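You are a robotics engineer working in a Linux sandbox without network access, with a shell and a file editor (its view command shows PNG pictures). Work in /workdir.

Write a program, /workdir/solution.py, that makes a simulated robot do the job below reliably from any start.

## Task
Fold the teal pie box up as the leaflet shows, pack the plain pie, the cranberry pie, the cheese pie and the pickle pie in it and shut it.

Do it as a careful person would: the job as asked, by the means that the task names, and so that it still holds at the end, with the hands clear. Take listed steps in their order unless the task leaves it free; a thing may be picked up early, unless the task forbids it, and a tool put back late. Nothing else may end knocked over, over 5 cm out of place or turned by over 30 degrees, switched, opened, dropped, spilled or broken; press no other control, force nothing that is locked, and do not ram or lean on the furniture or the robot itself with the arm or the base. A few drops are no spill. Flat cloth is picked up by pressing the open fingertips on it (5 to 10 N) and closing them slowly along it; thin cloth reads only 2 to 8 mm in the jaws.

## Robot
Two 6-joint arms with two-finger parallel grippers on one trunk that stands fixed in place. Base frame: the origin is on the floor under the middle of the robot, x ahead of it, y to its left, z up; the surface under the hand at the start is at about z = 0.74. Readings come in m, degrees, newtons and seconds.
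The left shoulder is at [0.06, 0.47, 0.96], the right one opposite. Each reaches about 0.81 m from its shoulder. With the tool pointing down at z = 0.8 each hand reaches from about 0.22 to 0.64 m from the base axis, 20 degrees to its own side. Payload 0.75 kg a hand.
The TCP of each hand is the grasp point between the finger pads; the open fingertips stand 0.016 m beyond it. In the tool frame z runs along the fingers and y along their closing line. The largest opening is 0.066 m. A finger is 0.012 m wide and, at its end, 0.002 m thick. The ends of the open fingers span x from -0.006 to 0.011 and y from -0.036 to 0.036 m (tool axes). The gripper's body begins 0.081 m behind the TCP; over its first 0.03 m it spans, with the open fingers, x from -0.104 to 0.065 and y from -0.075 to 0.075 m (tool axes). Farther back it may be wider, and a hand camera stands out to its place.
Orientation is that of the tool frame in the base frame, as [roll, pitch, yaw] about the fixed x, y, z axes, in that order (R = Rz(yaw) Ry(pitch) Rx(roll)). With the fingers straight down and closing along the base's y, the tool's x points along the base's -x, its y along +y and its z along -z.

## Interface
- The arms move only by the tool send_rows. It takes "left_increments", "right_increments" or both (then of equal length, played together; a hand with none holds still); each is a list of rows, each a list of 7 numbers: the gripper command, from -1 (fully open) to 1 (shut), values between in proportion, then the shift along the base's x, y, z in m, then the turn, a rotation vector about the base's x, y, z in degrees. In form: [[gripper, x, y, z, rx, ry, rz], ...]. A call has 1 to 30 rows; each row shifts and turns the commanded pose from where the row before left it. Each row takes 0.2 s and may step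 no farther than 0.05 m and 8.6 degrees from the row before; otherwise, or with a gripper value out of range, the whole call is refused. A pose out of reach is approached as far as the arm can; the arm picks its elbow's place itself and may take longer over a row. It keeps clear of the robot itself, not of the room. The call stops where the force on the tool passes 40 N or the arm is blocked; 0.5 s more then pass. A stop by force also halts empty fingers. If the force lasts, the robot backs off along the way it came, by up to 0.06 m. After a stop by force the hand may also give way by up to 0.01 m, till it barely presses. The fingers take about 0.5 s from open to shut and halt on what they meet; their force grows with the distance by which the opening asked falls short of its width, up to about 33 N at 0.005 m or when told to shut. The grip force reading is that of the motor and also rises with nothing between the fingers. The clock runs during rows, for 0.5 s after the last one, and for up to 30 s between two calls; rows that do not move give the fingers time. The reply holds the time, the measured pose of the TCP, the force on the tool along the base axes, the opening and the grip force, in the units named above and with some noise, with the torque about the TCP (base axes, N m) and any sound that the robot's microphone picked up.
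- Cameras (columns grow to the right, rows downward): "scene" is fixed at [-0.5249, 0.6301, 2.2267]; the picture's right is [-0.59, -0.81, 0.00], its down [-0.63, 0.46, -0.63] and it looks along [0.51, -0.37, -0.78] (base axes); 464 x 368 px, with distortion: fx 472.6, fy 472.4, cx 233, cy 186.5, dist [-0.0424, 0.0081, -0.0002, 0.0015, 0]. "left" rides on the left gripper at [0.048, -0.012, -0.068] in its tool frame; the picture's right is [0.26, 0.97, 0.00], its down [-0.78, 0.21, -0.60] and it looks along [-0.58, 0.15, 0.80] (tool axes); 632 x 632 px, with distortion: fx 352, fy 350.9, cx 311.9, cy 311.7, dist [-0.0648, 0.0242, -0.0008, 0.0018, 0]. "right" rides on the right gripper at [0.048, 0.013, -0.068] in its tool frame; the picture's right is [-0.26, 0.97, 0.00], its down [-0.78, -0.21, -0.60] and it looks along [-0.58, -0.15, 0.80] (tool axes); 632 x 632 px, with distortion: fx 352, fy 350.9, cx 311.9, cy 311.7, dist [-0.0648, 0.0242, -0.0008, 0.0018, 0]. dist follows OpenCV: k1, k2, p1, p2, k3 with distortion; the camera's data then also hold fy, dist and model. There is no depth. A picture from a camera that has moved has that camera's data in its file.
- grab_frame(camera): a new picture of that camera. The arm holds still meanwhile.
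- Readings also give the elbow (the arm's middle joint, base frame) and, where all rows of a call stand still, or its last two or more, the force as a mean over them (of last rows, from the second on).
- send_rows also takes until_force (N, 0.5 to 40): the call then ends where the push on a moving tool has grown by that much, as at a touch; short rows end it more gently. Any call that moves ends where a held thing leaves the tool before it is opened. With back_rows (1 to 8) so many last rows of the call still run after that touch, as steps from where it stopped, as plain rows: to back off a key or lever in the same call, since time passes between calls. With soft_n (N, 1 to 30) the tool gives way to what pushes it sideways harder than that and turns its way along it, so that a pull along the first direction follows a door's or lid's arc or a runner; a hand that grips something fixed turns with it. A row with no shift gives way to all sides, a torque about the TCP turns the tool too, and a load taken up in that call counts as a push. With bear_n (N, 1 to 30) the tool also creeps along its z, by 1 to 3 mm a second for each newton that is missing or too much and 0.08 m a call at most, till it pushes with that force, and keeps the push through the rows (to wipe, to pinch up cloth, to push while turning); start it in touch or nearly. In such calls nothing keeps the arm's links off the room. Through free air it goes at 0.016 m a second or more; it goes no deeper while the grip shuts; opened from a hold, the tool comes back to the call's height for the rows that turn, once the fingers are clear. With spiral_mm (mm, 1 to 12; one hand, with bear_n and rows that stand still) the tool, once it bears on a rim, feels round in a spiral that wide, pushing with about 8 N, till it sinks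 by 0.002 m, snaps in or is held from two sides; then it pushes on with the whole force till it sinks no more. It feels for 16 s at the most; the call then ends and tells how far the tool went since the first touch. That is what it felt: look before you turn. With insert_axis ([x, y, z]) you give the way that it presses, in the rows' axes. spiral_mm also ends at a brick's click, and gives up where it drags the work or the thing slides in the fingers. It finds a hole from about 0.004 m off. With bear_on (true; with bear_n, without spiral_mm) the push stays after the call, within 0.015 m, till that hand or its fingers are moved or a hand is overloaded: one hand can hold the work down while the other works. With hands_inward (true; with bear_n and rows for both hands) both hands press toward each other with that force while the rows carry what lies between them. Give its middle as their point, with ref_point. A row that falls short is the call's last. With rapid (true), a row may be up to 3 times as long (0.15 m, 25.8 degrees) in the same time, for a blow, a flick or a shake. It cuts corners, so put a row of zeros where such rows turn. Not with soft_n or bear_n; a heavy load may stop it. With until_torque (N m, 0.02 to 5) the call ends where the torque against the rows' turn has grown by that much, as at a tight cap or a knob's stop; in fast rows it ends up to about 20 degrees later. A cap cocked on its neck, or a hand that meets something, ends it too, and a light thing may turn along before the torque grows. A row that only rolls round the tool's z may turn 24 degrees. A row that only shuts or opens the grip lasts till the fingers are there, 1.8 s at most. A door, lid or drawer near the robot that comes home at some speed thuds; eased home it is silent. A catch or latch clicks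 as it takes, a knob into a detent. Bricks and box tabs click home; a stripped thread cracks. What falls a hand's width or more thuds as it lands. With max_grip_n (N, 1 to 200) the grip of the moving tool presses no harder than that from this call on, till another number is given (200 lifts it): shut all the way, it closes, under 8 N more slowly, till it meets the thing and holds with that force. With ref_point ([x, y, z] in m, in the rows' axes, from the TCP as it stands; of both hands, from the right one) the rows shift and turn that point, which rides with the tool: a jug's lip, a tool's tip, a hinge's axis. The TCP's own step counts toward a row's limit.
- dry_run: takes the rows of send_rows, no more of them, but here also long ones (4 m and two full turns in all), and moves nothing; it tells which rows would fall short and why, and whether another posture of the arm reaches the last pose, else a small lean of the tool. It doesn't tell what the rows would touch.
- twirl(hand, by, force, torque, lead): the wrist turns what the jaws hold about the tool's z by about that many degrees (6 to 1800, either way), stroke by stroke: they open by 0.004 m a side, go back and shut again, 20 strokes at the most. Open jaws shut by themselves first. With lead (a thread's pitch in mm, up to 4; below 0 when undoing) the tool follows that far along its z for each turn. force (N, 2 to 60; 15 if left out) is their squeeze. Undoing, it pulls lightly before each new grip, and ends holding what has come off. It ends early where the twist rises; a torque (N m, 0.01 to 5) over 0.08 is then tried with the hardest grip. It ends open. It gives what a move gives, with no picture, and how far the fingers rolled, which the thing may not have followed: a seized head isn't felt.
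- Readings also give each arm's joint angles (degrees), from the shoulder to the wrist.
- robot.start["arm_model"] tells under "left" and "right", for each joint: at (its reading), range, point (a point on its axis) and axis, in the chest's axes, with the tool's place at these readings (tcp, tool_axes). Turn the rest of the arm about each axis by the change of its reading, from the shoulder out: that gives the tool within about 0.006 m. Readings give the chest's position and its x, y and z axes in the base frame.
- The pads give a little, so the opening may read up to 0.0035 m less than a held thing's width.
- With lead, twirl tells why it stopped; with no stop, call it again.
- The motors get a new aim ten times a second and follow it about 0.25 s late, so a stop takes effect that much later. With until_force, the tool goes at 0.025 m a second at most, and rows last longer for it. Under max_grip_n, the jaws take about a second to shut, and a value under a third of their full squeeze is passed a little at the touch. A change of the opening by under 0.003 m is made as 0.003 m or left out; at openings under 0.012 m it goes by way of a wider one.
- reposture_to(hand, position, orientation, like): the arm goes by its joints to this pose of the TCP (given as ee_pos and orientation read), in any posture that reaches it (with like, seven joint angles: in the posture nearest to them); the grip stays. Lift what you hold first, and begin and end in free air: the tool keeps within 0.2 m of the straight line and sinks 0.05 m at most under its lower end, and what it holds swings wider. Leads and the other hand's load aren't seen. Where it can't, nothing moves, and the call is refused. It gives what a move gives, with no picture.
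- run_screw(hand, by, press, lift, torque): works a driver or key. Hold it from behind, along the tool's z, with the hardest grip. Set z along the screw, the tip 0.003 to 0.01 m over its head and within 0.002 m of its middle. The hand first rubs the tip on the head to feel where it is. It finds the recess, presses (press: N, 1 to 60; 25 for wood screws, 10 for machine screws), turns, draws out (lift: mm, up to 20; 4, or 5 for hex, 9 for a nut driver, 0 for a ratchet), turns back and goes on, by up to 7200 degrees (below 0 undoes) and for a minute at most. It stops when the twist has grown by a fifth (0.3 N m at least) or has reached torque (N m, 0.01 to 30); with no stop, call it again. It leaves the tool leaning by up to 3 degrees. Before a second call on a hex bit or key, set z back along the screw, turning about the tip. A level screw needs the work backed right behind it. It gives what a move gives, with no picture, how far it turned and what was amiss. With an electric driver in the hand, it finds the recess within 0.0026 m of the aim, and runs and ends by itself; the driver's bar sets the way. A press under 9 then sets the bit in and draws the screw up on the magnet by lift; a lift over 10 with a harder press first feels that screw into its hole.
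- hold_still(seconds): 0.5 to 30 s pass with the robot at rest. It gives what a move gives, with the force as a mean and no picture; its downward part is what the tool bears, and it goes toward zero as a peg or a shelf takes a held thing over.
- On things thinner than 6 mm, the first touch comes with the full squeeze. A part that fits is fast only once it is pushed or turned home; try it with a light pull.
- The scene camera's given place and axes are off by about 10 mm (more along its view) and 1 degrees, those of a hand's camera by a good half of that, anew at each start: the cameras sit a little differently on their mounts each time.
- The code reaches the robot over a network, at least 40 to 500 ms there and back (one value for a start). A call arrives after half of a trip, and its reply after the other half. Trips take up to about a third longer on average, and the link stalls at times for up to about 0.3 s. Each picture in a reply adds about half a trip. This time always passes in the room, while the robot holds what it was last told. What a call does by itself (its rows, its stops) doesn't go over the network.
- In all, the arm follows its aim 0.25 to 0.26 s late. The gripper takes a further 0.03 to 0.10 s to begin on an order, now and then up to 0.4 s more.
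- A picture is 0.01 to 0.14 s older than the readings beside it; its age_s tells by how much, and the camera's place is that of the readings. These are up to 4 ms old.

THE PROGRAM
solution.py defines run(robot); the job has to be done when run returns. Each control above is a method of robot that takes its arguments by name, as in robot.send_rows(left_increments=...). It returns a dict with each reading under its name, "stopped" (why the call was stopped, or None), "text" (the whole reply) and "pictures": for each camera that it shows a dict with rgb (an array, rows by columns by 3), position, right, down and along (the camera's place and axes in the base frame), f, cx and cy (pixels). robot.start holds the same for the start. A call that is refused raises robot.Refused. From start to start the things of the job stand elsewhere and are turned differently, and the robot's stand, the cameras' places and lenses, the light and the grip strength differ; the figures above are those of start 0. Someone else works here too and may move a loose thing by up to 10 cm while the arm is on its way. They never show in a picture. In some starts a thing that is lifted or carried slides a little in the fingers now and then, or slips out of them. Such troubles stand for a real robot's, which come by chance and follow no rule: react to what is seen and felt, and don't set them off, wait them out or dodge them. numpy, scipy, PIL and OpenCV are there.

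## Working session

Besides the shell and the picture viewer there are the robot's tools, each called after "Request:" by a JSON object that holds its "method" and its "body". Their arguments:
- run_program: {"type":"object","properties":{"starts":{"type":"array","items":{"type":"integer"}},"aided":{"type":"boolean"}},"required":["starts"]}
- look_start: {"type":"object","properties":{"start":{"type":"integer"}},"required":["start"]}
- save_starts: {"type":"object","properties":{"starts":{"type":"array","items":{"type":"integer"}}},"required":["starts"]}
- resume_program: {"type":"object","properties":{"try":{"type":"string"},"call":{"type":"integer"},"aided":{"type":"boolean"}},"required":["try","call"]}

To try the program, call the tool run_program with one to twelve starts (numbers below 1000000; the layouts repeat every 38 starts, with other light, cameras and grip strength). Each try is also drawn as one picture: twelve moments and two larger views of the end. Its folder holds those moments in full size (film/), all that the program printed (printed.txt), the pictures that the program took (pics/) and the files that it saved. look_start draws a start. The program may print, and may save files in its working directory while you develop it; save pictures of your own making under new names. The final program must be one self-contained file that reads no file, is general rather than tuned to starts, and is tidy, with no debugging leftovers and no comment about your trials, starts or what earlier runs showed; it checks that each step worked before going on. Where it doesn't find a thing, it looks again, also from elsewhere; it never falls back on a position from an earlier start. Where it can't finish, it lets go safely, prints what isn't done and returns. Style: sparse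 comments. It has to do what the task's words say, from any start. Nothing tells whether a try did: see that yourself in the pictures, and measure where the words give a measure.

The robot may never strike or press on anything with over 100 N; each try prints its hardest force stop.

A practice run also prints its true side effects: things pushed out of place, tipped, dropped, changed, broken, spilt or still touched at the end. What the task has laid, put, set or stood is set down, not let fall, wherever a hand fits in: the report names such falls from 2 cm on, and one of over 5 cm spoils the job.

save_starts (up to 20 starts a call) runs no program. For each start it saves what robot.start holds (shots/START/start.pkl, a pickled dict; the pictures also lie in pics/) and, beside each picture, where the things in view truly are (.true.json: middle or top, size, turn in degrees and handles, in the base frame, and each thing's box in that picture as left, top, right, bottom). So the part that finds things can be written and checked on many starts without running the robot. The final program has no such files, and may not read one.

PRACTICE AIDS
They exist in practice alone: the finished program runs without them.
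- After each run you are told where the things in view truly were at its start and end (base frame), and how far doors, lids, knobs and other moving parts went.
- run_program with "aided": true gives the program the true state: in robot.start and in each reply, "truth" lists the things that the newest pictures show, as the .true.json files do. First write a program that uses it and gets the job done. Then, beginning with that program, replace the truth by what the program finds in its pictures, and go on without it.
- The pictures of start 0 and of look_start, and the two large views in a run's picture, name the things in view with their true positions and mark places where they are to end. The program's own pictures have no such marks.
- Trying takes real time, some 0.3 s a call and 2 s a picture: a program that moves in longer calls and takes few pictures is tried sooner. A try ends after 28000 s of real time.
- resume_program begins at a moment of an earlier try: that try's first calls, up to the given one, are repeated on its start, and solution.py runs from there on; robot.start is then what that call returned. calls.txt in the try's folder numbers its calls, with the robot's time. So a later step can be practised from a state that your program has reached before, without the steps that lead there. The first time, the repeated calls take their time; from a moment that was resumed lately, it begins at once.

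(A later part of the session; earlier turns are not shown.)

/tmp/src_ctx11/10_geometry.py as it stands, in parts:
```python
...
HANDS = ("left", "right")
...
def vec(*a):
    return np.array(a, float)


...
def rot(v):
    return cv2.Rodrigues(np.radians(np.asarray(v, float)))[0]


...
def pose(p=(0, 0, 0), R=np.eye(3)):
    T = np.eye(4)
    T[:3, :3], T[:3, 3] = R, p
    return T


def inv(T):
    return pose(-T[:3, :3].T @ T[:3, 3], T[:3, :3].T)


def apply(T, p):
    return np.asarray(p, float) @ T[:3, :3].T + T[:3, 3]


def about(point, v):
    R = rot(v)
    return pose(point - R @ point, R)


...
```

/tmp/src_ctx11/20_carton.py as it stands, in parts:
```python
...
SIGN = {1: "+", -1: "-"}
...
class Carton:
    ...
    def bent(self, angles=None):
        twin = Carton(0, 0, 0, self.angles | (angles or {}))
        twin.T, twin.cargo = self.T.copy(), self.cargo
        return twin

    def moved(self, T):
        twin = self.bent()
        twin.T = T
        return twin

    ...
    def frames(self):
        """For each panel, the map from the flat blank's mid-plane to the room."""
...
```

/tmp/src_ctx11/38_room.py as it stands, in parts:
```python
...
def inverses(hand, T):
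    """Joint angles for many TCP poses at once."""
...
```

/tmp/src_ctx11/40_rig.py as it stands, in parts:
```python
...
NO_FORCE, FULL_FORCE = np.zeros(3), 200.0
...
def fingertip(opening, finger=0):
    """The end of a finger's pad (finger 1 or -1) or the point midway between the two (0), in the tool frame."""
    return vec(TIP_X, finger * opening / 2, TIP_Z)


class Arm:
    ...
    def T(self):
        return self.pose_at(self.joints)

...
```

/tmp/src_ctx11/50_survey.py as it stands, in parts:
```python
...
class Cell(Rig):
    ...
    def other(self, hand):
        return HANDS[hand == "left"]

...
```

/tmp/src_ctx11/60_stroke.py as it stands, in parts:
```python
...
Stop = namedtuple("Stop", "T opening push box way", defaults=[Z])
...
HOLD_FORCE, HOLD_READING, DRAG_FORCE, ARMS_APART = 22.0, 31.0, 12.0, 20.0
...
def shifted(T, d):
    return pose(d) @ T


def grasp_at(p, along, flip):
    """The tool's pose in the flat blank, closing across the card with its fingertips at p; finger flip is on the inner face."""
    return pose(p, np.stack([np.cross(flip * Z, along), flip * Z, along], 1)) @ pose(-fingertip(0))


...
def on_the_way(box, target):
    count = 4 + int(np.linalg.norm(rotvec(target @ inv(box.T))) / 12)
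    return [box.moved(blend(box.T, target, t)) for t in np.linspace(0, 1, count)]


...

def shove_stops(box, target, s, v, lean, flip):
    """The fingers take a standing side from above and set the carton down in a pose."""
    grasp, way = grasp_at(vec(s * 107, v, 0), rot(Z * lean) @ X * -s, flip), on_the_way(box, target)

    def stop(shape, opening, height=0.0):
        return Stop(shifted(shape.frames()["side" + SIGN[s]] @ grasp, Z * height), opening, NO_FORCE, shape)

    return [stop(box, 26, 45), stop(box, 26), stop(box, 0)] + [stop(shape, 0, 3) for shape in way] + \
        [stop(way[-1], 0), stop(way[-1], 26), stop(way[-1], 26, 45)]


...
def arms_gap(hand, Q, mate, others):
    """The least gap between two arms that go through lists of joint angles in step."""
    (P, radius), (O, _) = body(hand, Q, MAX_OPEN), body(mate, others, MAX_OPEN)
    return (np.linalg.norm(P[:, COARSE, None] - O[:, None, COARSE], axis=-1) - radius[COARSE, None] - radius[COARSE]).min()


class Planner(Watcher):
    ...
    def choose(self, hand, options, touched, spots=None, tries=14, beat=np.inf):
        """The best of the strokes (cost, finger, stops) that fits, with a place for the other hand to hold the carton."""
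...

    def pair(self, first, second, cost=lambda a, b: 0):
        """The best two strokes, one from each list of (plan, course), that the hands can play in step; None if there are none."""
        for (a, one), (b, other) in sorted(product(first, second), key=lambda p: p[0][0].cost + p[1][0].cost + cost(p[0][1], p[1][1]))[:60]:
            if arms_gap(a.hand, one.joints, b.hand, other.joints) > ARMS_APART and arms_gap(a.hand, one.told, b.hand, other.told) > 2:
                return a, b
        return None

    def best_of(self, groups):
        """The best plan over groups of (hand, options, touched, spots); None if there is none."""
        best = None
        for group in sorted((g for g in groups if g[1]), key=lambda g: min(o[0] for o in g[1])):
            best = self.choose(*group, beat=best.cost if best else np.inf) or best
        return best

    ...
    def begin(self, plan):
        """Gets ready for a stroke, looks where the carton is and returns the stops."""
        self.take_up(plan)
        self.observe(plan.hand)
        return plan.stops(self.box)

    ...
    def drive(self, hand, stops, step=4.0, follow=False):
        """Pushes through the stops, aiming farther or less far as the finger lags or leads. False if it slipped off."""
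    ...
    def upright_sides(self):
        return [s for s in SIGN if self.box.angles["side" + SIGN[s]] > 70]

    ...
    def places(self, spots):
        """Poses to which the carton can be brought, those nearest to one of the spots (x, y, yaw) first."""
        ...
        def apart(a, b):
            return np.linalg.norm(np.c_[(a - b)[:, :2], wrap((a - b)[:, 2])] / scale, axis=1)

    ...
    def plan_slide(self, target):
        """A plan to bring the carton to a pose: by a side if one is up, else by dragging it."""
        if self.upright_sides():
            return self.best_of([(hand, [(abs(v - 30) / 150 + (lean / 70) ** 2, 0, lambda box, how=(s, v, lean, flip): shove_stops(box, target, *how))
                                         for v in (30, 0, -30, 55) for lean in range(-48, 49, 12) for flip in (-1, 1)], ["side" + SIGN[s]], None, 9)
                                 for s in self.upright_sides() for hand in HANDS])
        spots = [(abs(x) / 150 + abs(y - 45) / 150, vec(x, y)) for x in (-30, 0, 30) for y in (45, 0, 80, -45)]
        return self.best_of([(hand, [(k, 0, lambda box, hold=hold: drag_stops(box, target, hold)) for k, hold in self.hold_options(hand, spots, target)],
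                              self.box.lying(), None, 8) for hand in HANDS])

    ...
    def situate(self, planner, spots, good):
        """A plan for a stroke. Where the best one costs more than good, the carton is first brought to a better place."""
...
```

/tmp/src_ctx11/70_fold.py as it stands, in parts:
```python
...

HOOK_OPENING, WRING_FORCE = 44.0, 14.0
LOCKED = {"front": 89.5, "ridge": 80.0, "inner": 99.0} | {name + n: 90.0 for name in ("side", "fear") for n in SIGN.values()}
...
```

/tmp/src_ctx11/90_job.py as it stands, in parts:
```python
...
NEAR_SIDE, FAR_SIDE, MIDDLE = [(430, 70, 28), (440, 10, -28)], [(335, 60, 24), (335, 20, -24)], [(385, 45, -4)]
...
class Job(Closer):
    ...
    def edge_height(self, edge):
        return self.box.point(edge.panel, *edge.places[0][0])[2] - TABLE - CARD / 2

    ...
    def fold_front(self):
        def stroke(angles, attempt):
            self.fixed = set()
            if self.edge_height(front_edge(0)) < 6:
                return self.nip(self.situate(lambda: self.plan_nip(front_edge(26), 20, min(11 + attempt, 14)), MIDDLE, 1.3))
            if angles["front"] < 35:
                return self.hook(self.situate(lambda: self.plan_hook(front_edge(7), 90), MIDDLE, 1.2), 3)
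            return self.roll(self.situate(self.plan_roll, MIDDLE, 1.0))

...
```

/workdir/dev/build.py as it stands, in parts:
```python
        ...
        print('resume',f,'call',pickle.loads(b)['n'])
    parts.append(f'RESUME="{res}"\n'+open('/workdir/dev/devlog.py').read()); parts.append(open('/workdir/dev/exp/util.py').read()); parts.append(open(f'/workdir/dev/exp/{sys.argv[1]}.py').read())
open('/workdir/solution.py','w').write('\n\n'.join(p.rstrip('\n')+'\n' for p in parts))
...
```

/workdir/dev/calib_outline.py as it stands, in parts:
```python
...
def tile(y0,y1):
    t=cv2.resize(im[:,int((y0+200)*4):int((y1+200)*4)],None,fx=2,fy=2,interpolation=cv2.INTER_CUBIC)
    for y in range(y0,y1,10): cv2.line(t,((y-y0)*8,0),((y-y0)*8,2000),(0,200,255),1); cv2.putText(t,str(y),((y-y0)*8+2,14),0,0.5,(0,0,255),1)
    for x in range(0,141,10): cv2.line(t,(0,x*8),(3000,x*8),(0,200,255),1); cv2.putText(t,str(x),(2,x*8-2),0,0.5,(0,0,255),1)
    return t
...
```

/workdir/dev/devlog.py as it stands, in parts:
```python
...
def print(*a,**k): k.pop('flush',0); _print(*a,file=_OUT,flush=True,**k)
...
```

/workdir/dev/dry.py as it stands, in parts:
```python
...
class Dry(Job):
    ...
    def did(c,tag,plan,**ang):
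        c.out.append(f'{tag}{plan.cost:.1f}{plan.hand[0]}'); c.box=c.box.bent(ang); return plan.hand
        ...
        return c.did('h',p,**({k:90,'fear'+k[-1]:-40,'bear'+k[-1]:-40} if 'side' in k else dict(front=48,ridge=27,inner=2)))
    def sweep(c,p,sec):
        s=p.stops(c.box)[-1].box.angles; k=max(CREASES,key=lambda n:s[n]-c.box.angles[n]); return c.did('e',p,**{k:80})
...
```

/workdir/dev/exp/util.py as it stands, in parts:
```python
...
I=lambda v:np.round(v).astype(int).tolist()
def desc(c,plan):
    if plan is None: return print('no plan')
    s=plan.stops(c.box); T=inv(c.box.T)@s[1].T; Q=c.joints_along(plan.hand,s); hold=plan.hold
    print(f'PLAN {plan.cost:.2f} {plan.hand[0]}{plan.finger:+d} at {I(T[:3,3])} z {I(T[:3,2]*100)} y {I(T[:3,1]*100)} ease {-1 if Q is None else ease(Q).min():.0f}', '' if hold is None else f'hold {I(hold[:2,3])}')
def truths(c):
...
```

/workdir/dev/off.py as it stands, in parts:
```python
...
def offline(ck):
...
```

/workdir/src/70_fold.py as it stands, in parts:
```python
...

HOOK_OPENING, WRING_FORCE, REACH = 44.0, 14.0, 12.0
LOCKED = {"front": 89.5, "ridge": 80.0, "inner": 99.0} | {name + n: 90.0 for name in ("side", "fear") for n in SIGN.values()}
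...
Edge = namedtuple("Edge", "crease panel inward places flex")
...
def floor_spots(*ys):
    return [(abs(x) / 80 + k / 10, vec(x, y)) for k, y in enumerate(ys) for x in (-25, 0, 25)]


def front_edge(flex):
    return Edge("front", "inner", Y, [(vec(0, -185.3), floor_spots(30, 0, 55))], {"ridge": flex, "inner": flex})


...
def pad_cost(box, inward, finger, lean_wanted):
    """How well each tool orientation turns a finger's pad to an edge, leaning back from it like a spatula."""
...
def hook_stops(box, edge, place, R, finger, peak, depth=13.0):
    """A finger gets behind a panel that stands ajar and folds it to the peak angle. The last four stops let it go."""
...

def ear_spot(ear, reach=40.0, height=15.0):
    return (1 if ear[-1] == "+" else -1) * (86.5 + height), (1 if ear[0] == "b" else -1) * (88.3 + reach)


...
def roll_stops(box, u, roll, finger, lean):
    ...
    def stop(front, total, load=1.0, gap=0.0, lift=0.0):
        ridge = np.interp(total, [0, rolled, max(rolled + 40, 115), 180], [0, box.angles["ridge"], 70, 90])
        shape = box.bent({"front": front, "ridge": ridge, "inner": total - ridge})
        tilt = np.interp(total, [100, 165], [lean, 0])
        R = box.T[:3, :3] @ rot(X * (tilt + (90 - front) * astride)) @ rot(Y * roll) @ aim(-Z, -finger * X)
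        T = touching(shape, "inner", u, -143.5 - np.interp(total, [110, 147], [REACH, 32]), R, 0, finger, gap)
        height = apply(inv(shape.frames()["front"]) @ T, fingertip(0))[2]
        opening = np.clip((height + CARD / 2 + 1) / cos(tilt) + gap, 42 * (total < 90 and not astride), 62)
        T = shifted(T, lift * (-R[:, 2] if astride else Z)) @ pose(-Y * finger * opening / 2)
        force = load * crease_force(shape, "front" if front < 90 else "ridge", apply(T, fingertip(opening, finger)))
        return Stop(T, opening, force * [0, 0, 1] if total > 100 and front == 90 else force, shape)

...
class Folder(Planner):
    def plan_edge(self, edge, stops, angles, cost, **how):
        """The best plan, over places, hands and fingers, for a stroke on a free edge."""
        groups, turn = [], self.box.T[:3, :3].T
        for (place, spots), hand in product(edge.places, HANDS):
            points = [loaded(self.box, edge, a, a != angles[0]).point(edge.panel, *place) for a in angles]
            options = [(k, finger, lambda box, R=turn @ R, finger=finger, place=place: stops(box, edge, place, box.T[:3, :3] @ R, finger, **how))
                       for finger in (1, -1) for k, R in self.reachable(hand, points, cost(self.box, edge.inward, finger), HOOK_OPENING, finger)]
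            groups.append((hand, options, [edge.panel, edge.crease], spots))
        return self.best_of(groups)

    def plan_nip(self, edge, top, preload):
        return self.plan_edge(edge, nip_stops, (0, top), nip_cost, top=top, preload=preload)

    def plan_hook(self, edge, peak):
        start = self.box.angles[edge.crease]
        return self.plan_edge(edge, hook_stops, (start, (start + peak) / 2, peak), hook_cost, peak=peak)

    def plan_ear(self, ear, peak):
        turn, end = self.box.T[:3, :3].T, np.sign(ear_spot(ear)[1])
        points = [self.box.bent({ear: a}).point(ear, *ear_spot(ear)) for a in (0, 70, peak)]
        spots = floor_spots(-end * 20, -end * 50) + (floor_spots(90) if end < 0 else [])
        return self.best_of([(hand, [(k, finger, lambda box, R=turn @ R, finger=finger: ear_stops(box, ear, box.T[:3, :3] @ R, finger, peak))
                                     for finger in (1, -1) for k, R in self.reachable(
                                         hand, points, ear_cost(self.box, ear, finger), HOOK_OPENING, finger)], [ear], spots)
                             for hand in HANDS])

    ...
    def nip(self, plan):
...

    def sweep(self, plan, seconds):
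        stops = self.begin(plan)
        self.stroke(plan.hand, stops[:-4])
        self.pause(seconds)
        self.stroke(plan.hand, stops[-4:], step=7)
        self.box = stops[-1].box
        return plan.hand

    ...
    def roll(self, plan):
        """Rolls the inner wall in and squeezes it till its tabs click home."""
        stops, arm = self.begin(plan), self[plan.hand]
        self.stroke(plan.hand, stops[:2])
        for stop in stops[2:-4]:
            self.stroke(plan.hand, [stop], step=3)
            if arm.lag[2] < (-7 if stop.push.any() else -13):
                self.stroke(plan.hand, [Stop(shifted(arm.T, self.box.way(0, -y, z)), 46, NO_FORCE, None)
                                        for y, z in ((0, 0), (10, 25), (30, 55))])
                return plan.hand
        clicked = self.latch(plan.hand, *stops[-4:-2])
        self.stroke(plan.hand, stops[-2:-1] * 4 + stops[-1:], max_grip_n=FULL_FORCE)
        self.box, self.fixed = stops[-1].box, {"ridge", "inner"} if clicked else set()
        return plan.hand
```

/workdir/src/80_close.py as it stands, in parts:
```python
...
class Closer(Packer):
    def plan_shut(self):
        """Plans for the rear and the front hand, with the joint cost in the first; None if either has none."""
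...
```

```bash
cd /workdir
python3 - <<'E'
def sub(f,a,b):
    s=open(f).read(); assert a in s,(f,a); open(f,'w').write(s.replace(a,b))
F='src/70_fold.py'
sub(F,"[REACH, 32]","[20, 32]")
sub(F,"HOOK_OPENING, WRING_FORCE, REACH = 44.0, 14.0, 12.0","HOOK_OPENING, WRING_FORCE = 44.0, 14.0")
sub(F,"(-7 if stop.push.any() else -13)","(-10 if stop.push.any() else -13)")
sub(F,'''def front_edge(flex):
    return Edge("front", "inner", Y, [(vec(0, -185.3), floor_spots(30, 0, 55))], {"ridge": flex, "inner": flex})
''','''def front_edge(x=0.0, spots=floor_spots(30, 0, 55)):
    return Edge("front", "inner", Y, [(vec(x, -185.3), spots)], {"ridge": 7, "inner": 7})
''')
sub(F,'''def ear_spot(''','''def prop_stops(box, edge, *how):
    """A finger gets under the front edge of the carton while it is tipped up, and breaks the front crease once it is down."""
    return hook_stops(box.bent({"front": 13}), edge, *how, peak=44, depth=18)


def ear_spot(''')
sub(F,'''    def plan_ear(self''','''    def plan_prop(self):
        """The best plan for getting under the flat front wall, with the other hand's plan for tipping the carton as its hold."""
        plans = []
        for s, hand in product(self.upright_sides(), HANDS):
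            tip = self.choose(hand, side_grasps(tip_stops, s, (0, -25, 25)), ["side" + SIGN[s]], tries=6)
            plan = tip and self.plan_edge(front_edge(s * 48, None), prop_stops, (13, 44), lambda *how: pad_cost(*how, 36), [self.other(hand)])
            if plan and self.apart(plan, tip):
                plans.append(plan._replace(cost=plan.cost + tip.cost, hold=tip))
        return min(plans, key=lambda plan: plan.cost, default=None)

    def plan_ear(self''')
sub(F,"def plan_edge(self, edge, stops, angles, cost, **how):","def plan_edge(self, edge, stops, angles, cost, hands=HANDS, **how):")
sub(F,"product(edge.places, HANDS)","product(edge.places, hands)")
sub(F,'''    def sweep(self''','''    def prop(self, plan):
        hand, mate = plan.hand, plan.hold.hand
        stops, tips = self.begin(plan._replace(hold=None)), self.begin(plan.hold)
        self.stroke(mate, tips[1:2] + tips[2:3] * 5 + tips[3:4], step=4)
        self.stroke(hand, stops[1:3], step=4)
        self.stroke(mate, tips[4:6], step=4)
        if self.drive(hand, stops[3:-4]):
            self.stroke(hand, stops[-4:], step=7)
            self.box = stops[-1].box
        self.stroke(mate, tips[6:7] + tips[7:8] * 3 + tips[8:])
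        return hand

    def sweep(self''')
F='src/60_stroke.py'
sub(F,'''def shove_stops(box, target, s, v, lean, flip):
    """The fingers take a standing side from above and set the carton down in a pose."""
    grasp, way = grasp_at(vec(s * 107, v, 0), rot(Z * lean) @ X * -s, flip), on_the_way(box, target)

    def stop(shape, opening, height=0.0):
        return Stop(shifted(shape.frames()["side" + SIGN[s]] @ grasp, Z * height), opening, NO_FORCE, shape)

    return [stop(box, 26, 45), stop(box, 26), stop(box, 0)] + [stop(shape, 0, 3) for shape in way] + \\
        [stop(way[-1], 0), stop(way[-1], 26), stop(way[-1], 26, 45)]
''','''def side_grasps(stops, s, places, *more):
    """Strokes (cost, finger, stops) in which the fingers take a standing side from above."""
    def stroke(v, lean, flip):
        grasp = grasp_at(vec(s * 107, v, 0), rot(Z * lean) @ X * -s, flip)

        def stop(shape, opening, height=0.0, push=NO_FORCE):
            return Stop(shifted(shape.frames()["side" + SIGN[s]] @ grasp, Z * height), opening, push, shape)

        def whole(box):
            held = stops(stop, box, s, *more)
            return [stop(box, 26, 45), stop(box, 26), stop(box, 0), *held, stop(held[-1].box, 26), stop(held[-1].box, 26, 45)]

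        return whole

    return [(abs(v - places[0]) / 150 + (lean / 70) ** 2, 0, stroke(v, lean, flip)) for v in places for lean in range(-48, 49, 12) for flip in (-1, 1)]


def shove_stops(stop, box, _, target):
    """The carton is set down in another pose."""
    way = on_the_way(box, target)
    return [stop(shape, 0, 3) for shape in way] + [stop(way[-1], 0)]


def tip_stops(stop, box, s):
    """The carton is tipped up on its other side, then set down and borne on."""
    down = box.bent({"side" + SIGN[s]: 92})
    return [stop(box.moved(box.T @ about(-s * 100 * X, -s * 10 * Y)), 0), stop(down, 0), stop(down, 0, push=-10 * Z), stop(down, 0)]
''')
sub(F,'''            return self.best_of([(hand, [(abs(v - 30) / 150 + (lean / 70) ** 2, 0, lambda box, how=(s, v, lean, flip): shove_stops(box, target, *how))
                                         for v in (30, 0, -30, 55) for lean in range(-48, 49, 12) for flip in (-1, 1)], ["side" + SIGN[s]], None, 9)
''','''            return self.best_of([(hand, side_grasps(shove_stops, s, (30, 0, -30, 55), target), ["side" + SIGN[s]], None, 9)
''')
s=open(F).read(); a=s.index("    def pair("); b=s.index("    def best_of(")
s=s[:a]+'''    def apart(self, one, other):
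        """Whether the arms keep clear of each other wherever in their strokes they are."""
        P, Q = (inverses(plan.hand, np.array([stop.T for stop in plan.stops(self.box)[::2]])) for plan in (one, other))
        return arms_gap(one.hand, np.repeat(P, len(Q), 0), other.hand, np.tile(Q, (len(P), 1))) > ARMS_APART

'''+s[b:]
open(F,'w').write(s)
F='src/90_job.py'
sub(F,'''            if self.edge_height(front_edge(0)) < 6:
                return self.nip(self.situate(lambda: self.plan_nip(front_edge(26), 20, min(11 + attempt, 14)), MIDDLE, 1.3))
''','''            if self.edge_height(front_edge()) < 8:
                return self.prop(self.situate(self.plan_prop, MIDDLE, 1.2))
''')
sub(F,"self.plan_hook(front_edge(7), 90)","self.plan_hook(front_edge(), 90)")
sub('dev/dry.py',"    def sweep(c,p,sec):","    def prop(c,p): return c.did('P',p,front=16)\n    def sweep(c,p,sec):")
sub('dev/exp/util.py',"'' if hold is None else f'hold {I(hold[:2,3])}')","'' if hold is None or isinstance(hold,Plan) else f'hold {I(hold[:2,3])}')")
E
grep -n "pair(" src/*.py; python3 dev/build.py full; cat > /tmp/t1.py <<'E'
exec(open('/workdir/dev/off.py').read())
for ck in ('073_start0:s2','073_start3:s2','073_start8:s2','073_start16:s2','073_start31:s2'):
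  c=offline(ck); t=time.time(); p=c.plan_prop(); print(ck,I(c.box.T[:2,3]),round(c.box.yaw),time.time()-t); desc(c,p); p and desc(c,p.hold)
B=inv(c.box.T)
for s in p.stops(c.box): print(I(apply(B@s.T,fingertip(s.opening,p.finger))),I(B[:3,:3]@s.push),round(s.box.angles['front']))
for s in p.hold.stops(c.box): print(I(apply(B@s.T,fingertip(0))),s.opening,I(B[:3,:3]@s.push))
for ck in ('073_start12:449','073_start3:465'):
  c=offline(ck); p=c.plan_shut(); print(p and p.cost)
E
python3 /tmp/t1.py
```

```text
073_start0:s2 [387, 42] 0 0.8226914405822754
PLAN 0.95 r-1 at [52, -171, 32] z [-7, 57, -82] y [0, 82, 57] ease 27 
PLAN 0.42 l+0 at [86, 6, 37] z [1, -21, -98] y [-100, 0, -1] ease 15 
073_start3:s2 [446, 3] -23 0.8837871551513672
PLAN 1.02 r-1 at [-38, -170, 30] z [-41, 53, -74] y [1, 82, 58] ease 27 
PLAN 0.32 l+0 at [-88, 6, 37] z [5, -21, -98] y [-100, 0, -5] ease 23 
073_start8:s2 [368, 42] 9 0.8246793746948242
PLAN 0.87 r-1 at [50, -171, 32] z [2, 57, -82] y [-5, 82, 57] ease 27 
PLAN 0.36 l+0 at [89, 6, 37] z [-6, -21, -98] y [-100, 0, 6] ease 19 
073_start16:s2 [414, 98] 0 1.148444652557373
PLAN 1.05 r-1 at [52, -171, 32] z [-7, 57, -82] y [-1, 82, 57] ease 21 
PLAN 0.47 l+0 at [90, 6, 37] z [-10, -21, -97] y [-99, 0, 11] ease 13 
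073_start31:s2 [384, 84] 1 1.108618974685669
PLAN 0.87 r-1 at [52, -171, 32] z [-6, 57, -82] y [2, 82, 57] ease 25 
PLAN 0.35 l+0 at [87, 6, 37] z [-2, -21, -98] y [-100, 0, 2] ease 20 
[48, -202, 38] [0, 0, 0] 13
[48, -180, 7] [0, 0, 0] 13
[48, -173, 7] [0, 1, 0] 13
[48, -169, 19] [0, 1, 0] 18
[48, -161, 35] [0, 2, 1] 25
[48, -152, 47] [0, 2, 2] 34
[48, -142, 57] [0, 2, 2] 44
[48, -155, 44] [0, 1, 1] 35
[48, -165, 29] [0, 0, 0] 26
[48, -177, 13] [0, 0, 0] 17
[48, -202, 49] [0, 0, 0] 17
[87, 0, 67] 26 [0, 0, 0]
[87, 0, 22] 26 [0, 0, 0]
[87, 0, 22] 0 [0, 0, 0]
[80, 0, 54] 0 [0, 0, 0]
[86, 0, 22] 0 [0, 0, 0]
[86, 0, 22] 0 [0, 0, -10]
[86, 0, 22] 0 [0, 0, 0]
[86, 0, 22] 26 [0, 0, 0]
[86, 0, 67] 26 [0, 0, 0]
0.5269229566611238
0.4088244693904661
```

Request:
{"method": "run_program", "body": {"starts": [0,1,5,9,14,16,24,33], "aided": true}}

```text
start 0: the program ran to its end; ended at 1639 s after 581 calls; force stops 1, the hardest at 40 N; side effects: none; picture: runs/075_start0/film.png
truly, at the start (base frame, m): teal pie box middle [0.44, 0.121, 0.741], turned 34.0 degrees; plain pie middle [0.435, -0.241, 0.76], turned 179.0 degrees; teal pie box inside top [0.439, 0.122, 0.743], turned 34.0 degrees; cranberry pie middle [0.347, -0.239, 0.76], turned -141.0 degrees; cheese pie middle [0.433, -0.329, 0.76], turned -101.0 degrees; pickle pie middle [0.345, -0.327, 0.76], turned -61.0 degrees; pie tray middle [0.39, -0.284, 0.744], turned 179.0 degrees; teal pie box left side middle [0.349, 0.06, 0.741], turned to 0.0 degrees (shut 90.0, open 0.0); teal pie box left back ear middle [0.286, 0.154, 0.741], turned to 0.0 degrees (shut 90.0, open 0.0); teal pie box left front ear middle [0.414, -0.037, 0.741], turned to -0.0 degrees (shut 90.0, open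 0.0); teal pie box back wall middle [0.376, 0.216, 0.741], turned to -0.0 degrees (shut 90.0, open 0.0); teal pie box front wall middle [0.503, 0.026, 0.741], turned to -0.0 degrees (shut 90.0, open 0.0); teal pie box wall top middle [0.518, 0.004, 0.741], turned to -0.0 degrees (shut 90.0, open 0.0); teal pie box left lid wing middle [0.231, 0.253, 0.741], turned to 0.0 degrees (shut 90.0, open 0.0); teal pie box inner wall middle [0.532, -0.017, 0.741], turned to 0.0 degrees (shut 90.0, open 0.0); teal pie box lid middle [0.315, 0.306, 0.741], turned to -0.0 degrees (shut 90.0, open 0.0)
truly, at the end (base frame, m): pie tray middle [0.39, -0.284, 0.744], turned 179.0 degrees
truly, parts that move: teal pie box left side turns from 90 (shut) to 0 (open) degrees: 0 at the start, 0 to 155.9 on the way, 89.4 at the end; teal pie box left back ear turns from 90 (shut) to 0 (open) degrees: 0 at the start, -63.3 to 135.7 on the way, 89.5 at the end; teal pie box left front ear turns from 90 (shut) to 0 (open) degrees: -0 at the start, -35.2 to 139.1 on the way, 89.6 at the end; teal pie box back wall turns from 90 (shut) to 0 (open) degrees: -0 at the start, -0 to 90.6 on the way, 89.6 at the end; teal pie box front wall turns from 90 (shut) to 0 (open) degrees: -0 at the start, -1.2 to 92.1 on the way, 89.5 at the end; teal pie box wall top turns from 90 (shut) to 0 (open) degrees: -0 at the start, -0 to 97.9 on the way, 79.6 at the end; teal pie box left lid wing turns from 90 (shut) to 0 (open) degrees: 0 at the start, 0 to 166.5 on the way, 97.8 at the end; teal pie box inner wall turns from 90 (shut) to 0 (open) degrees: 0 at the start, 0 to 109.4 on the way, 99.3 at the end

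start 1: the program ran to its end; ended at 1474 s after 491 calls; force stops 0; side effects: none; picture: runs/075_start1/film.png
truly, at the start (base frame, m): teal pie box middle [0.443, 0.139, 0.741], turned 9.0 degrees; plain pie middle [0.387, -0.168, 0.76], turned -111.0 degrees; teal pie box inside top [0.443, 0.14, 0.743], turned 9.0 degrees; cranberry pie middle [0.355, -0.25, 0.76], turned -71.0 degrees; cheese pie middle [0.469, -0.2, 0.76], turned -31.0 degrees; pickle pie middle [0.437, -0.282, 0.76], turned 9.0 degrees; pie tray middle [0.412, -0.225, 0.744], turned -111.0 degrees; teal pie box left side middle [0.335, 0.122, 0.741], turned to 0.0 degrees (shut 90.0, open 0.0); teal pie box left front ear middle [0.353, 0.007, 0.741], turned to -0.0 degrees (shut 90.0, open 0.0); teal pie box front wall middle [0.46, 0.026, 0.741], turned to -0.0 degrees (shut 90.0, open 0.0); teal pie box wall top middle [0.464, 0.0, 0.741], turned to -0.0 degrees (shut 90.0, open 0.0); teal pie box inner wall middle [0.468, -0.025, 0.741], turned to 0.0 degrees (shut 90.0, open 0.0); teal pie box left back ear middle [0.318, 0.234, 0.741], turned to 0.0 degrees (shut 90.0, open 0.0); teal pie box back wall middle [0.426, 0.252, 0.741], turned to -0.0 degrees (shut 90.0, open 0.0); teal pie box right side middle [0.551, 0.155, 0.741], turned to 0.0 degrees (shut 90.0, open 0.0); teal pie box right front ear middle [0.568, 0.04, 0.741], turned to -0.0 degrees (shut 90.0, open 0.0)
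truly, at the end (base frame, m): teal pie box middle [0.336, 0.013, 0.741], turned 0.0 degrees; plain pie middle [0.387, -0.168, 0.76], turned -111.0 degrees; teal pie box inside top [0.336, 0.015, 0.743], turned 0.0 degrees; cranberry pie middle [0.355, -0.25, 0.76], turned -71.0 degrees; cheese pie middle [0.469, -0.2, 0.76], turned -31.0 degrees; pickle pie middle [0.437, -0.282, 0.76], turned 9.0 degrees; teal pie box lid flap middle [0.337, 0.28, 0.885], turned to 58.1 degrees (shut 90.0, open 0.0); teal pie box lid middle [0.337, 0.214, 0.813], turned to 15.5 degrees (shut 90.0, open 0.0); teal pie box right lid wing middle [0.417, 0.205, 0.828], turned to 96.0 degrees (shut 90.0, open 0.0); teal pie box left lid wing middle [0.256, 0.206, 0.828], turned to 94.2 degrees (shut 90.0, open 0.0); pie tray middle [0.412, -0.225, 0.744], turned -111.0 degrees
truly, parts that move: teal pie box left side turns from 90 (shut) to 0 (open) degrees: 0 at the start, 0 to 148.1 on the way, 88.6 at the end; teal pie box left front ear turns from 90 (shut) to 0 (open) degrees: -0 at the start, -34.9 to 143 on the way, 89.7 at the end; teal pie box front wall turns from 90 (shut) to 0 (open) degrees: -0 at the start, -0 to 90.9 on the way, 89.5 at the end; teal pie box wall top turns from 90 (shut) to 0 (open) degrees: -0 at the start, -0 to 98.1 on the way, 79.4 at the end; teal pie box inner wall turns from 90 (shut) to 0 (open) degrees: 0 at the start, 0 to 109.3 on the way, 99.5 at the end; teal pie box left back ear turns from 90 (shut) to 0 (open) degrees: 0 at the start, -34.8 to 134.9 on the way, 79.6 at the end; teal pie box back wall turns from 90 (shut) to 0 (open) degrees: -0 at the start, -0.2 to 90.6 on the way, 22.9 at the end; teal pie box right side turns from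 90 (shut) to 0 (open) degrees: 0 at the start, 0 to 155 on the way, 88.5 at the end

start 5: the program ran to its end; ended at 1160 s after 393 calls; force stops 1, the hardest at 40 N; side effects: none; picture: runs/075_start5/film.png
truly, at the start (base frame, m): teal pie box middle [0.388, 0.124, 0.741], turned -15.0 degrees; plain pie middle [0.447, -0.349, 0.76], turned 65.0 degrees; teal pie box inside top [0.388, 0.126, 0.743], turned -15.0 degrees; cranberry pie middle [0.484, -0.27, 0.76], turned 105.0 degrees; cheese pie middle [0.367, -0.312, 0.76], turned 145.0 degrees; pickle pie middle [0.405, -0.232, 0.76], turned -175.0 degrees; pie tray middle [0.426, -0.291, 0.744], turned 65.0 degrees; teal pie box left front ear middle [0.253, 0.039, 0.741], turned to -0.0 degrees (shut 90.0, open 0.0); teal pie box wall top middle [0.353, -0.011, 0.741], turned to 0.0 degrees (shut 90.0, open 0.0); teal pie box front wall middle [0.359, 0.014, 0.741], turned to -0.0 degrees (shut 90.0, open 0.0); teal pie box inner wall middle [0.346, -0.036, 0.741], turned to 0.0 degrees (shut 90.0, open 0.0); teal pie box left side middle [0.282, 0.152, 0.741], turned to 0.0 degrees (shut 90.0, open 0.0); teal pie box right front ear middle [0.464, -0.016, 0.741], turned to -0.0 degrees (shut 90.0, open 0.0); teal pie box right side middle [0.494, 0.097, 0.741], turned to 0.0 degrees (shut 90.0, open 0.0); teal pie box left back ear middle [0.311, 0.262, 0.741], turned to 0.0 degrees (shut 90.0, open 0.0); teal pie box back wall middle [0.417, 0.235, 0.741], turned to -0.0 degrees (shut 90.0, open 0.0)
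truly, at the end (base frame, m): teal pie box middle [0.388, 0.043, 0.742], turned -9.0 degrees; plain pie middle [0.447, -0.349, 0.76], turned 65.0 degrees; teal pie box inside top [0.388, 0.045, 0.743], turned -9.0 degrees; cranberry pie middle [0.484, -0.27, 0.76], turned 105.0 degrees; cheese pie middle [0.367, -0.312, 0.76], turned 145.0 degrees; pickle pie middle [0.405, -0.232, 0.76], turned -175.0 degrees; teal pie box lid flap middle [0.438, 0.367, 0.742], turned to 0.0 degrees (shut 90.0, open 0.0); teal pie box left lid wing middle [0.324, 0.282, 0.742], turned to 0.1 degrees (shut 90.0, open 0.0); pie tray middle [0.426, -0.291, 0.744], turned 65.0 degrees; teal pie box lid middle [0.422, 0.263, 0.741], turned to -0.0 degrees (shut 90.0, open 0.0)
truly, parts that move: teal pie box left front ear turns from 90 (shut) to 0 (open) degrees: -0 at the start, -53.8 to 140.1 on the way, 89.6 at the end; teal pie box wall top turns from 90 (shut) to 0 (open) degrees: 0 at the start, 0 to 98.1 on the way, 69.9 at the end; teal pie box front wall turns from 90 (shut) to 0 (open) degrees: -0 at the start, -0 to 93.5 on the way, 89.7 at the end; teal pie box inner wall turns from 90 (shut) to 0 (open) degrees: 0 at the start, 0 to 108.5 on the way, 107.9 at the end; teal pie box left side turns from 90 (shut) to 0 (open) degrees: 0 at the start, 0 to 153 on the way, 90.2 at the end; teal pie box right front ear turns from 90 (shut) to 0 (open) degrees: -0 at the start, -30.7 to 131.5 on the way, 84 at the end; teal pie box right side turns from 90 (shut) to 0 (open) degrees: 0 at the start, 0 to 147.2 on the way, 89.4 at the end; teal pie box left back ear turns from 90 (shut) to 0 (open) degrees: 0 at the start, -53.8 to 0.1 on the way, -28.9 at the end

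start 9: the program ran to its end; ended at 2014 s after 655 calls; force stops 1, the hardest at 40 N; side effects: none; picture: runs/075_start9/film.png
truly, at the start (base frame, m): teal pie box middle [0.398, 0.137, 0.741], turned 20.0 degrees; plain pie middle [0.489, -0.261, 0.76], turned 102.0 degrees; teal pie box inside top [0.397, 0.138, 0.743], turned 20.0 degrees; cranberry pie middle [0.472, -0.175, 0.76], turned 142.0 degrees; cheese pie middle [0.403, -0.278, 0.76], turned -178.0 degrees; pickle pie middle [0.385, -0.192, 0.76], turned -138.0 degrees; pie tray middle [0.437, -0.227, 0.744], turned 102.0 degrees; teal pie box left side middle [0.296, 0.099, 0.741], turned to 0.0 degrees (shut 90.0, open 0.0); teal pie box left front ear middle [0.336, -0.011, 0.741], turned to -0.0 degrees (shut 90.0, open 0.0); teal pie box front wall middle [0.438, 0.03, 0.741], turned to -0.0 degrees (shut 90.0, open 0.0); teal pie box left back ear middle [0.256, 0.205, 0.741], turned to 0.0 degrees (shut 90.0, open 0.0); teal pie box wall top middle [0.447, 0.005, 0.741], turned to -0.0 degrees (shut 90.0, open 0.0); teal pie box inner wall middle [0.456, -0.018, 0.741], turned to 0.0 degrees (shut 90.0, open 0.0); teal pie box back wall middle [0.358, 0.244, 0.741], turned to -0.0 degrees (shut 90.0, open 0.0); teal pie box right side middle [0.5, 0.175, 0.741], turned to 0.0 degrees (shut 90.0, open 0.0); teal pie box right front ear middle [0.541, 0.065, 0.741], turned to -0.0 degrees (shut 90.0, open 0.0)
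truly, at the end (base frame, m): pie tray middle [0.437, -0.227, 0.744], turned 102.0 degrees
truly, parts that move: teal pie box left side turns from 90 (shut) to 0 (open) degrees: 0 at the start, 0 to 151.6 on the way, 89.3 at the end; teal pie box left front ear turns from 90 (shut) to 0 (open) degrees: -0 at the start, -48.8 to 142 on the way, 89.6 at the end; teal pie box front wall turns from 90 (shut) to 0 (open) degrees: -0 at the start, -0 to 92.6 on the way, 89.5 at the end; teal pie box left back ear turns from 90 (shut) to 0 (open) degrees: 0 at the start, -48.7 to 135.8 on the way, 89.5 at the end; teal pie box wall top turns from 90 (shut) to 0 (open) degrees: -0 at the start, -0 to 98.8 on the way, 79.8 at the end; teal pie box inner wall turns from 90 (shut) to 0 (open) degrees: 0 at the start, 0 to 106.9 on the way, 99.3 at the end; teal pie box back wall turns from 90 (shut) to 0 (open) degrees: -0 at the start, -0.1 to 90.6 on the way, 89.3 at the end; teal pie box right side turns from 90 (shut) to 0 (open) degrees: 0 at the start, 0 to 147.4 on the way, 89.3 at the end

start 14: the program ran to its end; ended at 1550 s after 561 calls; force stops 0; side effects: none; picture: runs/075_start14/film.png
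truly, at the start (base frame, m): teal pie box middle [0.433, 0.189, 0.741], turned 14.0 degrees; plain pie middle [0.459, -0.246, 0.76], turned 91.0 degrees; teal pie box inside top [0.432, 0.191, 0.743], turned 14.0 degrees; cranberry pie middle [0.458, -0.158, 0.76], turned 131.0 degrees; cheese pie middle [0.371, -0.248, 0.76], turned 171.0 degrees; pickle pie middle [0.37, -0.16, 0.76], turned -149.0 degrees; teal pie box left side middle [0.326, 0.164, 0.741], turned to 0.0 degrees (shut 90.0, open 0.0); teal pie box front wall middle [0.459, 0.078, 0.741], turned to -0.0 degrees (shut 90.0, open 0.0); teal pie box left front ear middle [0.354, 0.05, 0.741], turned to -0.0 degrees (shut 90.0, open 0.0); pie tray middle [0.415, -0.203, 0.744], turned 91.0 degrees; teal pie box wall top middle [0.465, 0.053, 0.741], turned to -0.0 degrees (shut 90.0, open 0.0); teal pie box left back ear middle [0.3, 0.274, 0.741], turned to 0.0 degrees (shut 90.0, open 0.0); teal pie box back wall middle [0.406, 0.3, 0.741], turned to -0.0 degrees (shut 90.0, open 0.0); teal pie box inner wall middle [0.471, 0.028, 0.741], turned to 0.0 degrees (shut 90.0, open 0.0); teal pie box right side middle [0.539, 0.215, 0.741], turned to 0.0 degrees (shut 90.0, open 0.0); teal pie box right front ear middle [0.566, 0.101, 0.741], turned to -0.0 degrees (shut 90.0, open 0.0)
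truly, at the end (base frame, m): 
truly, parts that move: teal pie box left side turns from 90 (shut) to 0 (open) degrees: 0 at the start, 0 to 148.3 on the way, 89.4 at the end; teal pie box front wall turns from 90 (shut) to 0 (open) degrees: -0 at the start, -3.1 to 90.9 on the way, 89.5 at the end; teal pie box left front ear turns from 90 (shut) to 0 (open) degrees: -0 at the start, -36 to 138.2 on the way, 89.6 at the end; teal pie box wall top turns from 90 (shut) to 0 (open) degrees: -0 at the start, -0 to 98.5 on the way, 79.6 at the end; teal pie box left back ear turns from 90 (shut) to 0 (open) degrees: 0 at the start, -35.9 to 135.8 on the way, 89.5 at the end; teal pie box back wall turns from 90 (shut) to 0 (open) degrees: -0 at the start, -0.3 to 90.6 on the way, 89.7 at the end; teal pie box inner wall turns from 90 (shut) to 0 (open) degrees: 0 at the start, 0 to 109.1 on the way, 99.3 at the end; teal pie box right side turns from 90 (shut) to 0 (open) degrees: 0 at the start, 0 to 155.6 on the way, 89.4 at the end

start 16: the program ran to its end; ended at 1832 s after 645 calls; force stops 1, the hardest at 40 N; side effects: none; picture: runs/075_start16/film.png
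truly, at the start (base frame, m): teal pie box middle [0.362, 0.138, 0.741], turned -20.0 degrees; plain pie middle [0.232, -0.24, 0.76], turned -8.0 degrees; teal pie box inside top [0.363, 0.139, 0.743], turned -20.0 degrees; cranberry pie middle [0.319, -0.252, 0.76], turned 32.0 degrees; cheese pie middle [0.244, -0.153, 0.76], turned 72.0 degrees; pickle pie middle [0.331, -0.165, 0.76], turned 112.0 degrees; pie tray middle [0.281, -0.202, 0.744], turned -8.0 degrees; teal pie box front wall middle [0.323, 0.031, 0.741], turned to -0.0 degrees (shut 90.0, open 0.0); teal pie box wall top middle [0.314, 0.006, 0.741], turned to -0.0 degrees (shut 90.0, open 0.0); teal pie box left front ear middle [0.219, 0.066, 0.741], turned to -0.0 degrees (shut 90.0, open 0.0); teal pie box inner wall middle [0.305, -0.018, 0.741], turned to 0.0 degrees (shut 90.0, open 0.0); teal pie box left side middle [0.26, 0.176, 0.741], turned to 0.0 degrees (shut 90.0, open 0.0); teal pie box right front ear middle [0.424, -0.01, 0.741], turned to -0.0 degrees (shut 90.0, open 0.0); teal pie box right side middle [0.465, 0.1, 0.741], turned to 0.0 degrees (shut 90.0, open 0.0); teal pie box back wall middle [0.402, 0.245, 0.741], turned to -0.0 degrees (shut 90.0, open 0.0); teal pie box left back ear middle [0.299, 0.282, 0.741], turned to 0.0 degrees (shut 90.0, open 0.0)
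truly, at the end (base frame, m): teal pie box inside top [0.368, -0.008, 0.743], turned -10.0 degrees
truly, parts that move: teal pie box front wall turns from 90 (shut) to 0 (open) degrees: -0 at the start, -4.1 to 92.3 on the way, 89.5 at the end; teal pie box wall top turns from 90 (shut) to 0 (open) degrees: -0 at the start, -0 to 97.8 on the way, 79.2 at the end; teal pie box left front ear turns from 90 (shut) to 0 (open) degrees: -0 at the start, -51.6 to 138.4 on the way, 89.6 at the end; teal pie box inner wall turns from 90 (shut) to 0 (open) degrees: 0 at the start, 0 to 109.7 on the way, 99.7 at the end; teal pie box left side turns from 90 (shut) to 0 (open) degrees: 0 at the start, 0 to 152.4 on the way, 89.4 at the end; teal pie box right front ear turns from 90 (shut) to 0 (open) degrees: -0 at the start, -43.8 to 135 on the way, 89.6 at the end; teal pie box right side turns from 90 (shut) to 0 (open) degrees: 0 at the start, 0 to 150.3 on the way, 89.4 at the end; teal pie box back wall turns from 90 (shut) to 0 (open) degrees: -0 at the start, -0.9 to 90.6 on the way, 89.6 at the end

start 24: the program ran to its end; ended at 1899 s after 615 calls; force stops 0; side effects: none; picture: runs/075_start24/film.png
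truly, at the start (base frame, m): teal pie box middle [0.322, 0.184, 0.741], turned -7.0 degrees; plain pie middle [0.42, -0.18, 0.76], turned 100.0 degrees; teal pie box inside top [0.323, 0.185, 0.743], turned -7.0 degrees; cranberry pie middle [0.405, -0.093, 0.76], turned 140.0 degrees; cheese pie middle [0.333, -0.195, 0.76], turned 180.0 degrees; pickle pie middle [0.318, -0.108, 0.76], turned -140.0 degrees; teal pie box front wall middle [0.309, 0.07, 0.741], turned to -0.0 degrees (shut 90.0, open 0.0); teal pie box wall top middle [0.306, 0.044, 0.741], turned to -0.0 degrees (shut 90.0, open 0.0); teal pie box right side middle [0.431, 0.17, 0.741], turned to 0.0 degrees (shut 90.0, open 0.0); teal pie box right front ear middle [0.417, 0.055, 0.741], turned to -0.0 degrees (shut 90.0, open 0.0); teal pie box inner wall middle [0.303, 0.019, 0.741], turned to 0.0 degrees (shut 90.0, open 0.0); teal pie box left side middle [0.214, 0.197, 0.741], turned to 0.0 degrees (shut 90.0, open 0.0); teal pie box left front ear middle [0.2, 0.081, 0.741], turned to -0.0 degrees (shut 90.0, open 0.0); pie tray middle [0.369, -0.144, 0.744], turned 100.0 degrees; teal pie box back wall middle [0.336, 0.297, 0.741], turned to -0.0 degrees (shut 90.0, open 0.0); teal pie box right back ear middle [0.444, 0.283, 0.741], turned to 0.0 degrees (shut 90.0, open 0.0)
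truly, at the end (base frame, m): 
truly, parts that move: teal pie box front wall turns from 90 (shut) to 0 (open) degrees: -0 at the start, -0.2 to 90.9 on the way, 89.5 at the end; teal pie box wall top turns from 90 (shut) to 0 (open) degrees: -0 at the start, -0 to 98.3 on the way, 79.6 at the end; teal pie box right side turns from 90 (shut) to 0 (open) degrees: 0 at the start, 0 to 155.7 on the way, 89.4 at the end; teal pie box right front ear turns from 90 (shut) to 0 (open) degrees: -0 at the start, -62.3 to 135.5 on the way, 89.6 at the end; teal pie box inner wall turns from 90 (shut) to 0 (open) degrees: 0 at the start, 0 to 109.4 on the way, 99.3 at the end; teal pie box left side turns from 90 (shut) to 0 (open) degrees: 0 at the start, 0 to 152.8 on the way, 89.4 at the end; teal pie box left front ear turns from 90 (shut) to 0 (open) degrees: -0 at the start, -49.8 to 139.6 on the way, 89.6 at the end; teal pie box back wall turns from 90 (shut) to 0 (open) degrees: -0 at the start, -0.2 to 90.7 on the way, 89.3 at the end

start 33: the program ran to its end; ended at 1648 s after 552 calls; force stops 0; side effects: none; picture: runs/075_start33/film.png
truly, at the start (base frame, m): teal pie box middle [0.369, 0.134, 0.741], turned -17.0 degrees; plain pie middle [0.377, -0.301, 0.76], turned 136.0 degrees; teal pie box inside top [0.37, 0.135, 0.743], turned -17.0 degrees; cranberry pie middle [0.314, -0.24, 0.76], turned 175.0 degrees; cheese pie middle [0.316, -0.364, 0.76], turned -144.0 degrees; pickle pie middle [0.253, -0.303, 0.76], turned -105.0 degrees; teal pie box inner wall middle [0.321, -0.024, 0.741], turned to 0.0 degrees (shut 90.0, open 0.0); teal pie box wall top middle [0.328, 0.0, 0.741], turned to -0.0 degrees (shut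 90.0, open 0.0); teal pie box front wall middle [0.336, 0.025, 0.741], turned to -0.0 degrees (shut 90.0, open 0.0); teal pie box left front ear middle [0.231, 0.054, 0.741], turned to -0.0 degrees (shut 90.0, open 0.0); teal pie box right front ear middle [0.439, -0.01, 0.741], turned to -0.0 degrees (shut 90.0, open 0.0); pie tray middle [0.315, -0.302, 0.744], turned 136.0 degrees; teal pie box left side middle [0.265, 0.166, 0.741], turned to 0.0 degrees (shut 90.0, open 0.0); teal pie box right side middle [0.474, 0.102, 0.741], turned to 0.0 degrees (shut 90.0, open 0.0); teal pie box back wall middle [0.403, 0.243, 0.741], turned to -0.0 degrees (shut 90.0, open 0.0); teal pie box left back ear middle [0.298, 0.274, 0.741], turned to 0.0 degrees (shut 90.0, open 0.0)
truly, at the end (base frame, m): pie tray middle [0.315, -0.302, 0.744], turned 135.0 degrees
truly, parts that move: teal pie box inner wall turns from 90 (shut) to 0 (open) degrees: 0 at the start, 0 to 109.7 on the way, 99.2 at the end; teal pie box wall top turns from 90 (shut) to 0 (open) degrees: -0 at the start, -0 to 98.5 on the way, 79.7 at the end; teal pie box front wall turns from 90 (shut) to 0 (open) degrees: -0 at the start, -3.3 to 90.7 on the way, 89.5 at the end; teal pie box left front ear turns from 90 (shut) to 0 (open) degrees: -0 at the start, -61.9 to 138.1 on the way, 89.6 at the end; teal pie box right front ear turns from 90 (shut) to 0 (open) degrees: -0 at the start, -55.8 to 137.8 on the way, 89.6 at the end; teal pie box left side turns from 90 (shut) to 0 (open) degrees: 0 at the start, 0 to 155.5 on the way, 89.6 at the end; teal pie box right side turns from 90 (shut) to 0 (open) degrees: 0 at the start, 0 to 153.7 on the way, 89.6 at the end; teal pie box back wall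 turns from 90 (shut) to 0 (open) degrees: -0 at the start, -0.2 to 90.6 on the way, 87.5 at the end
```

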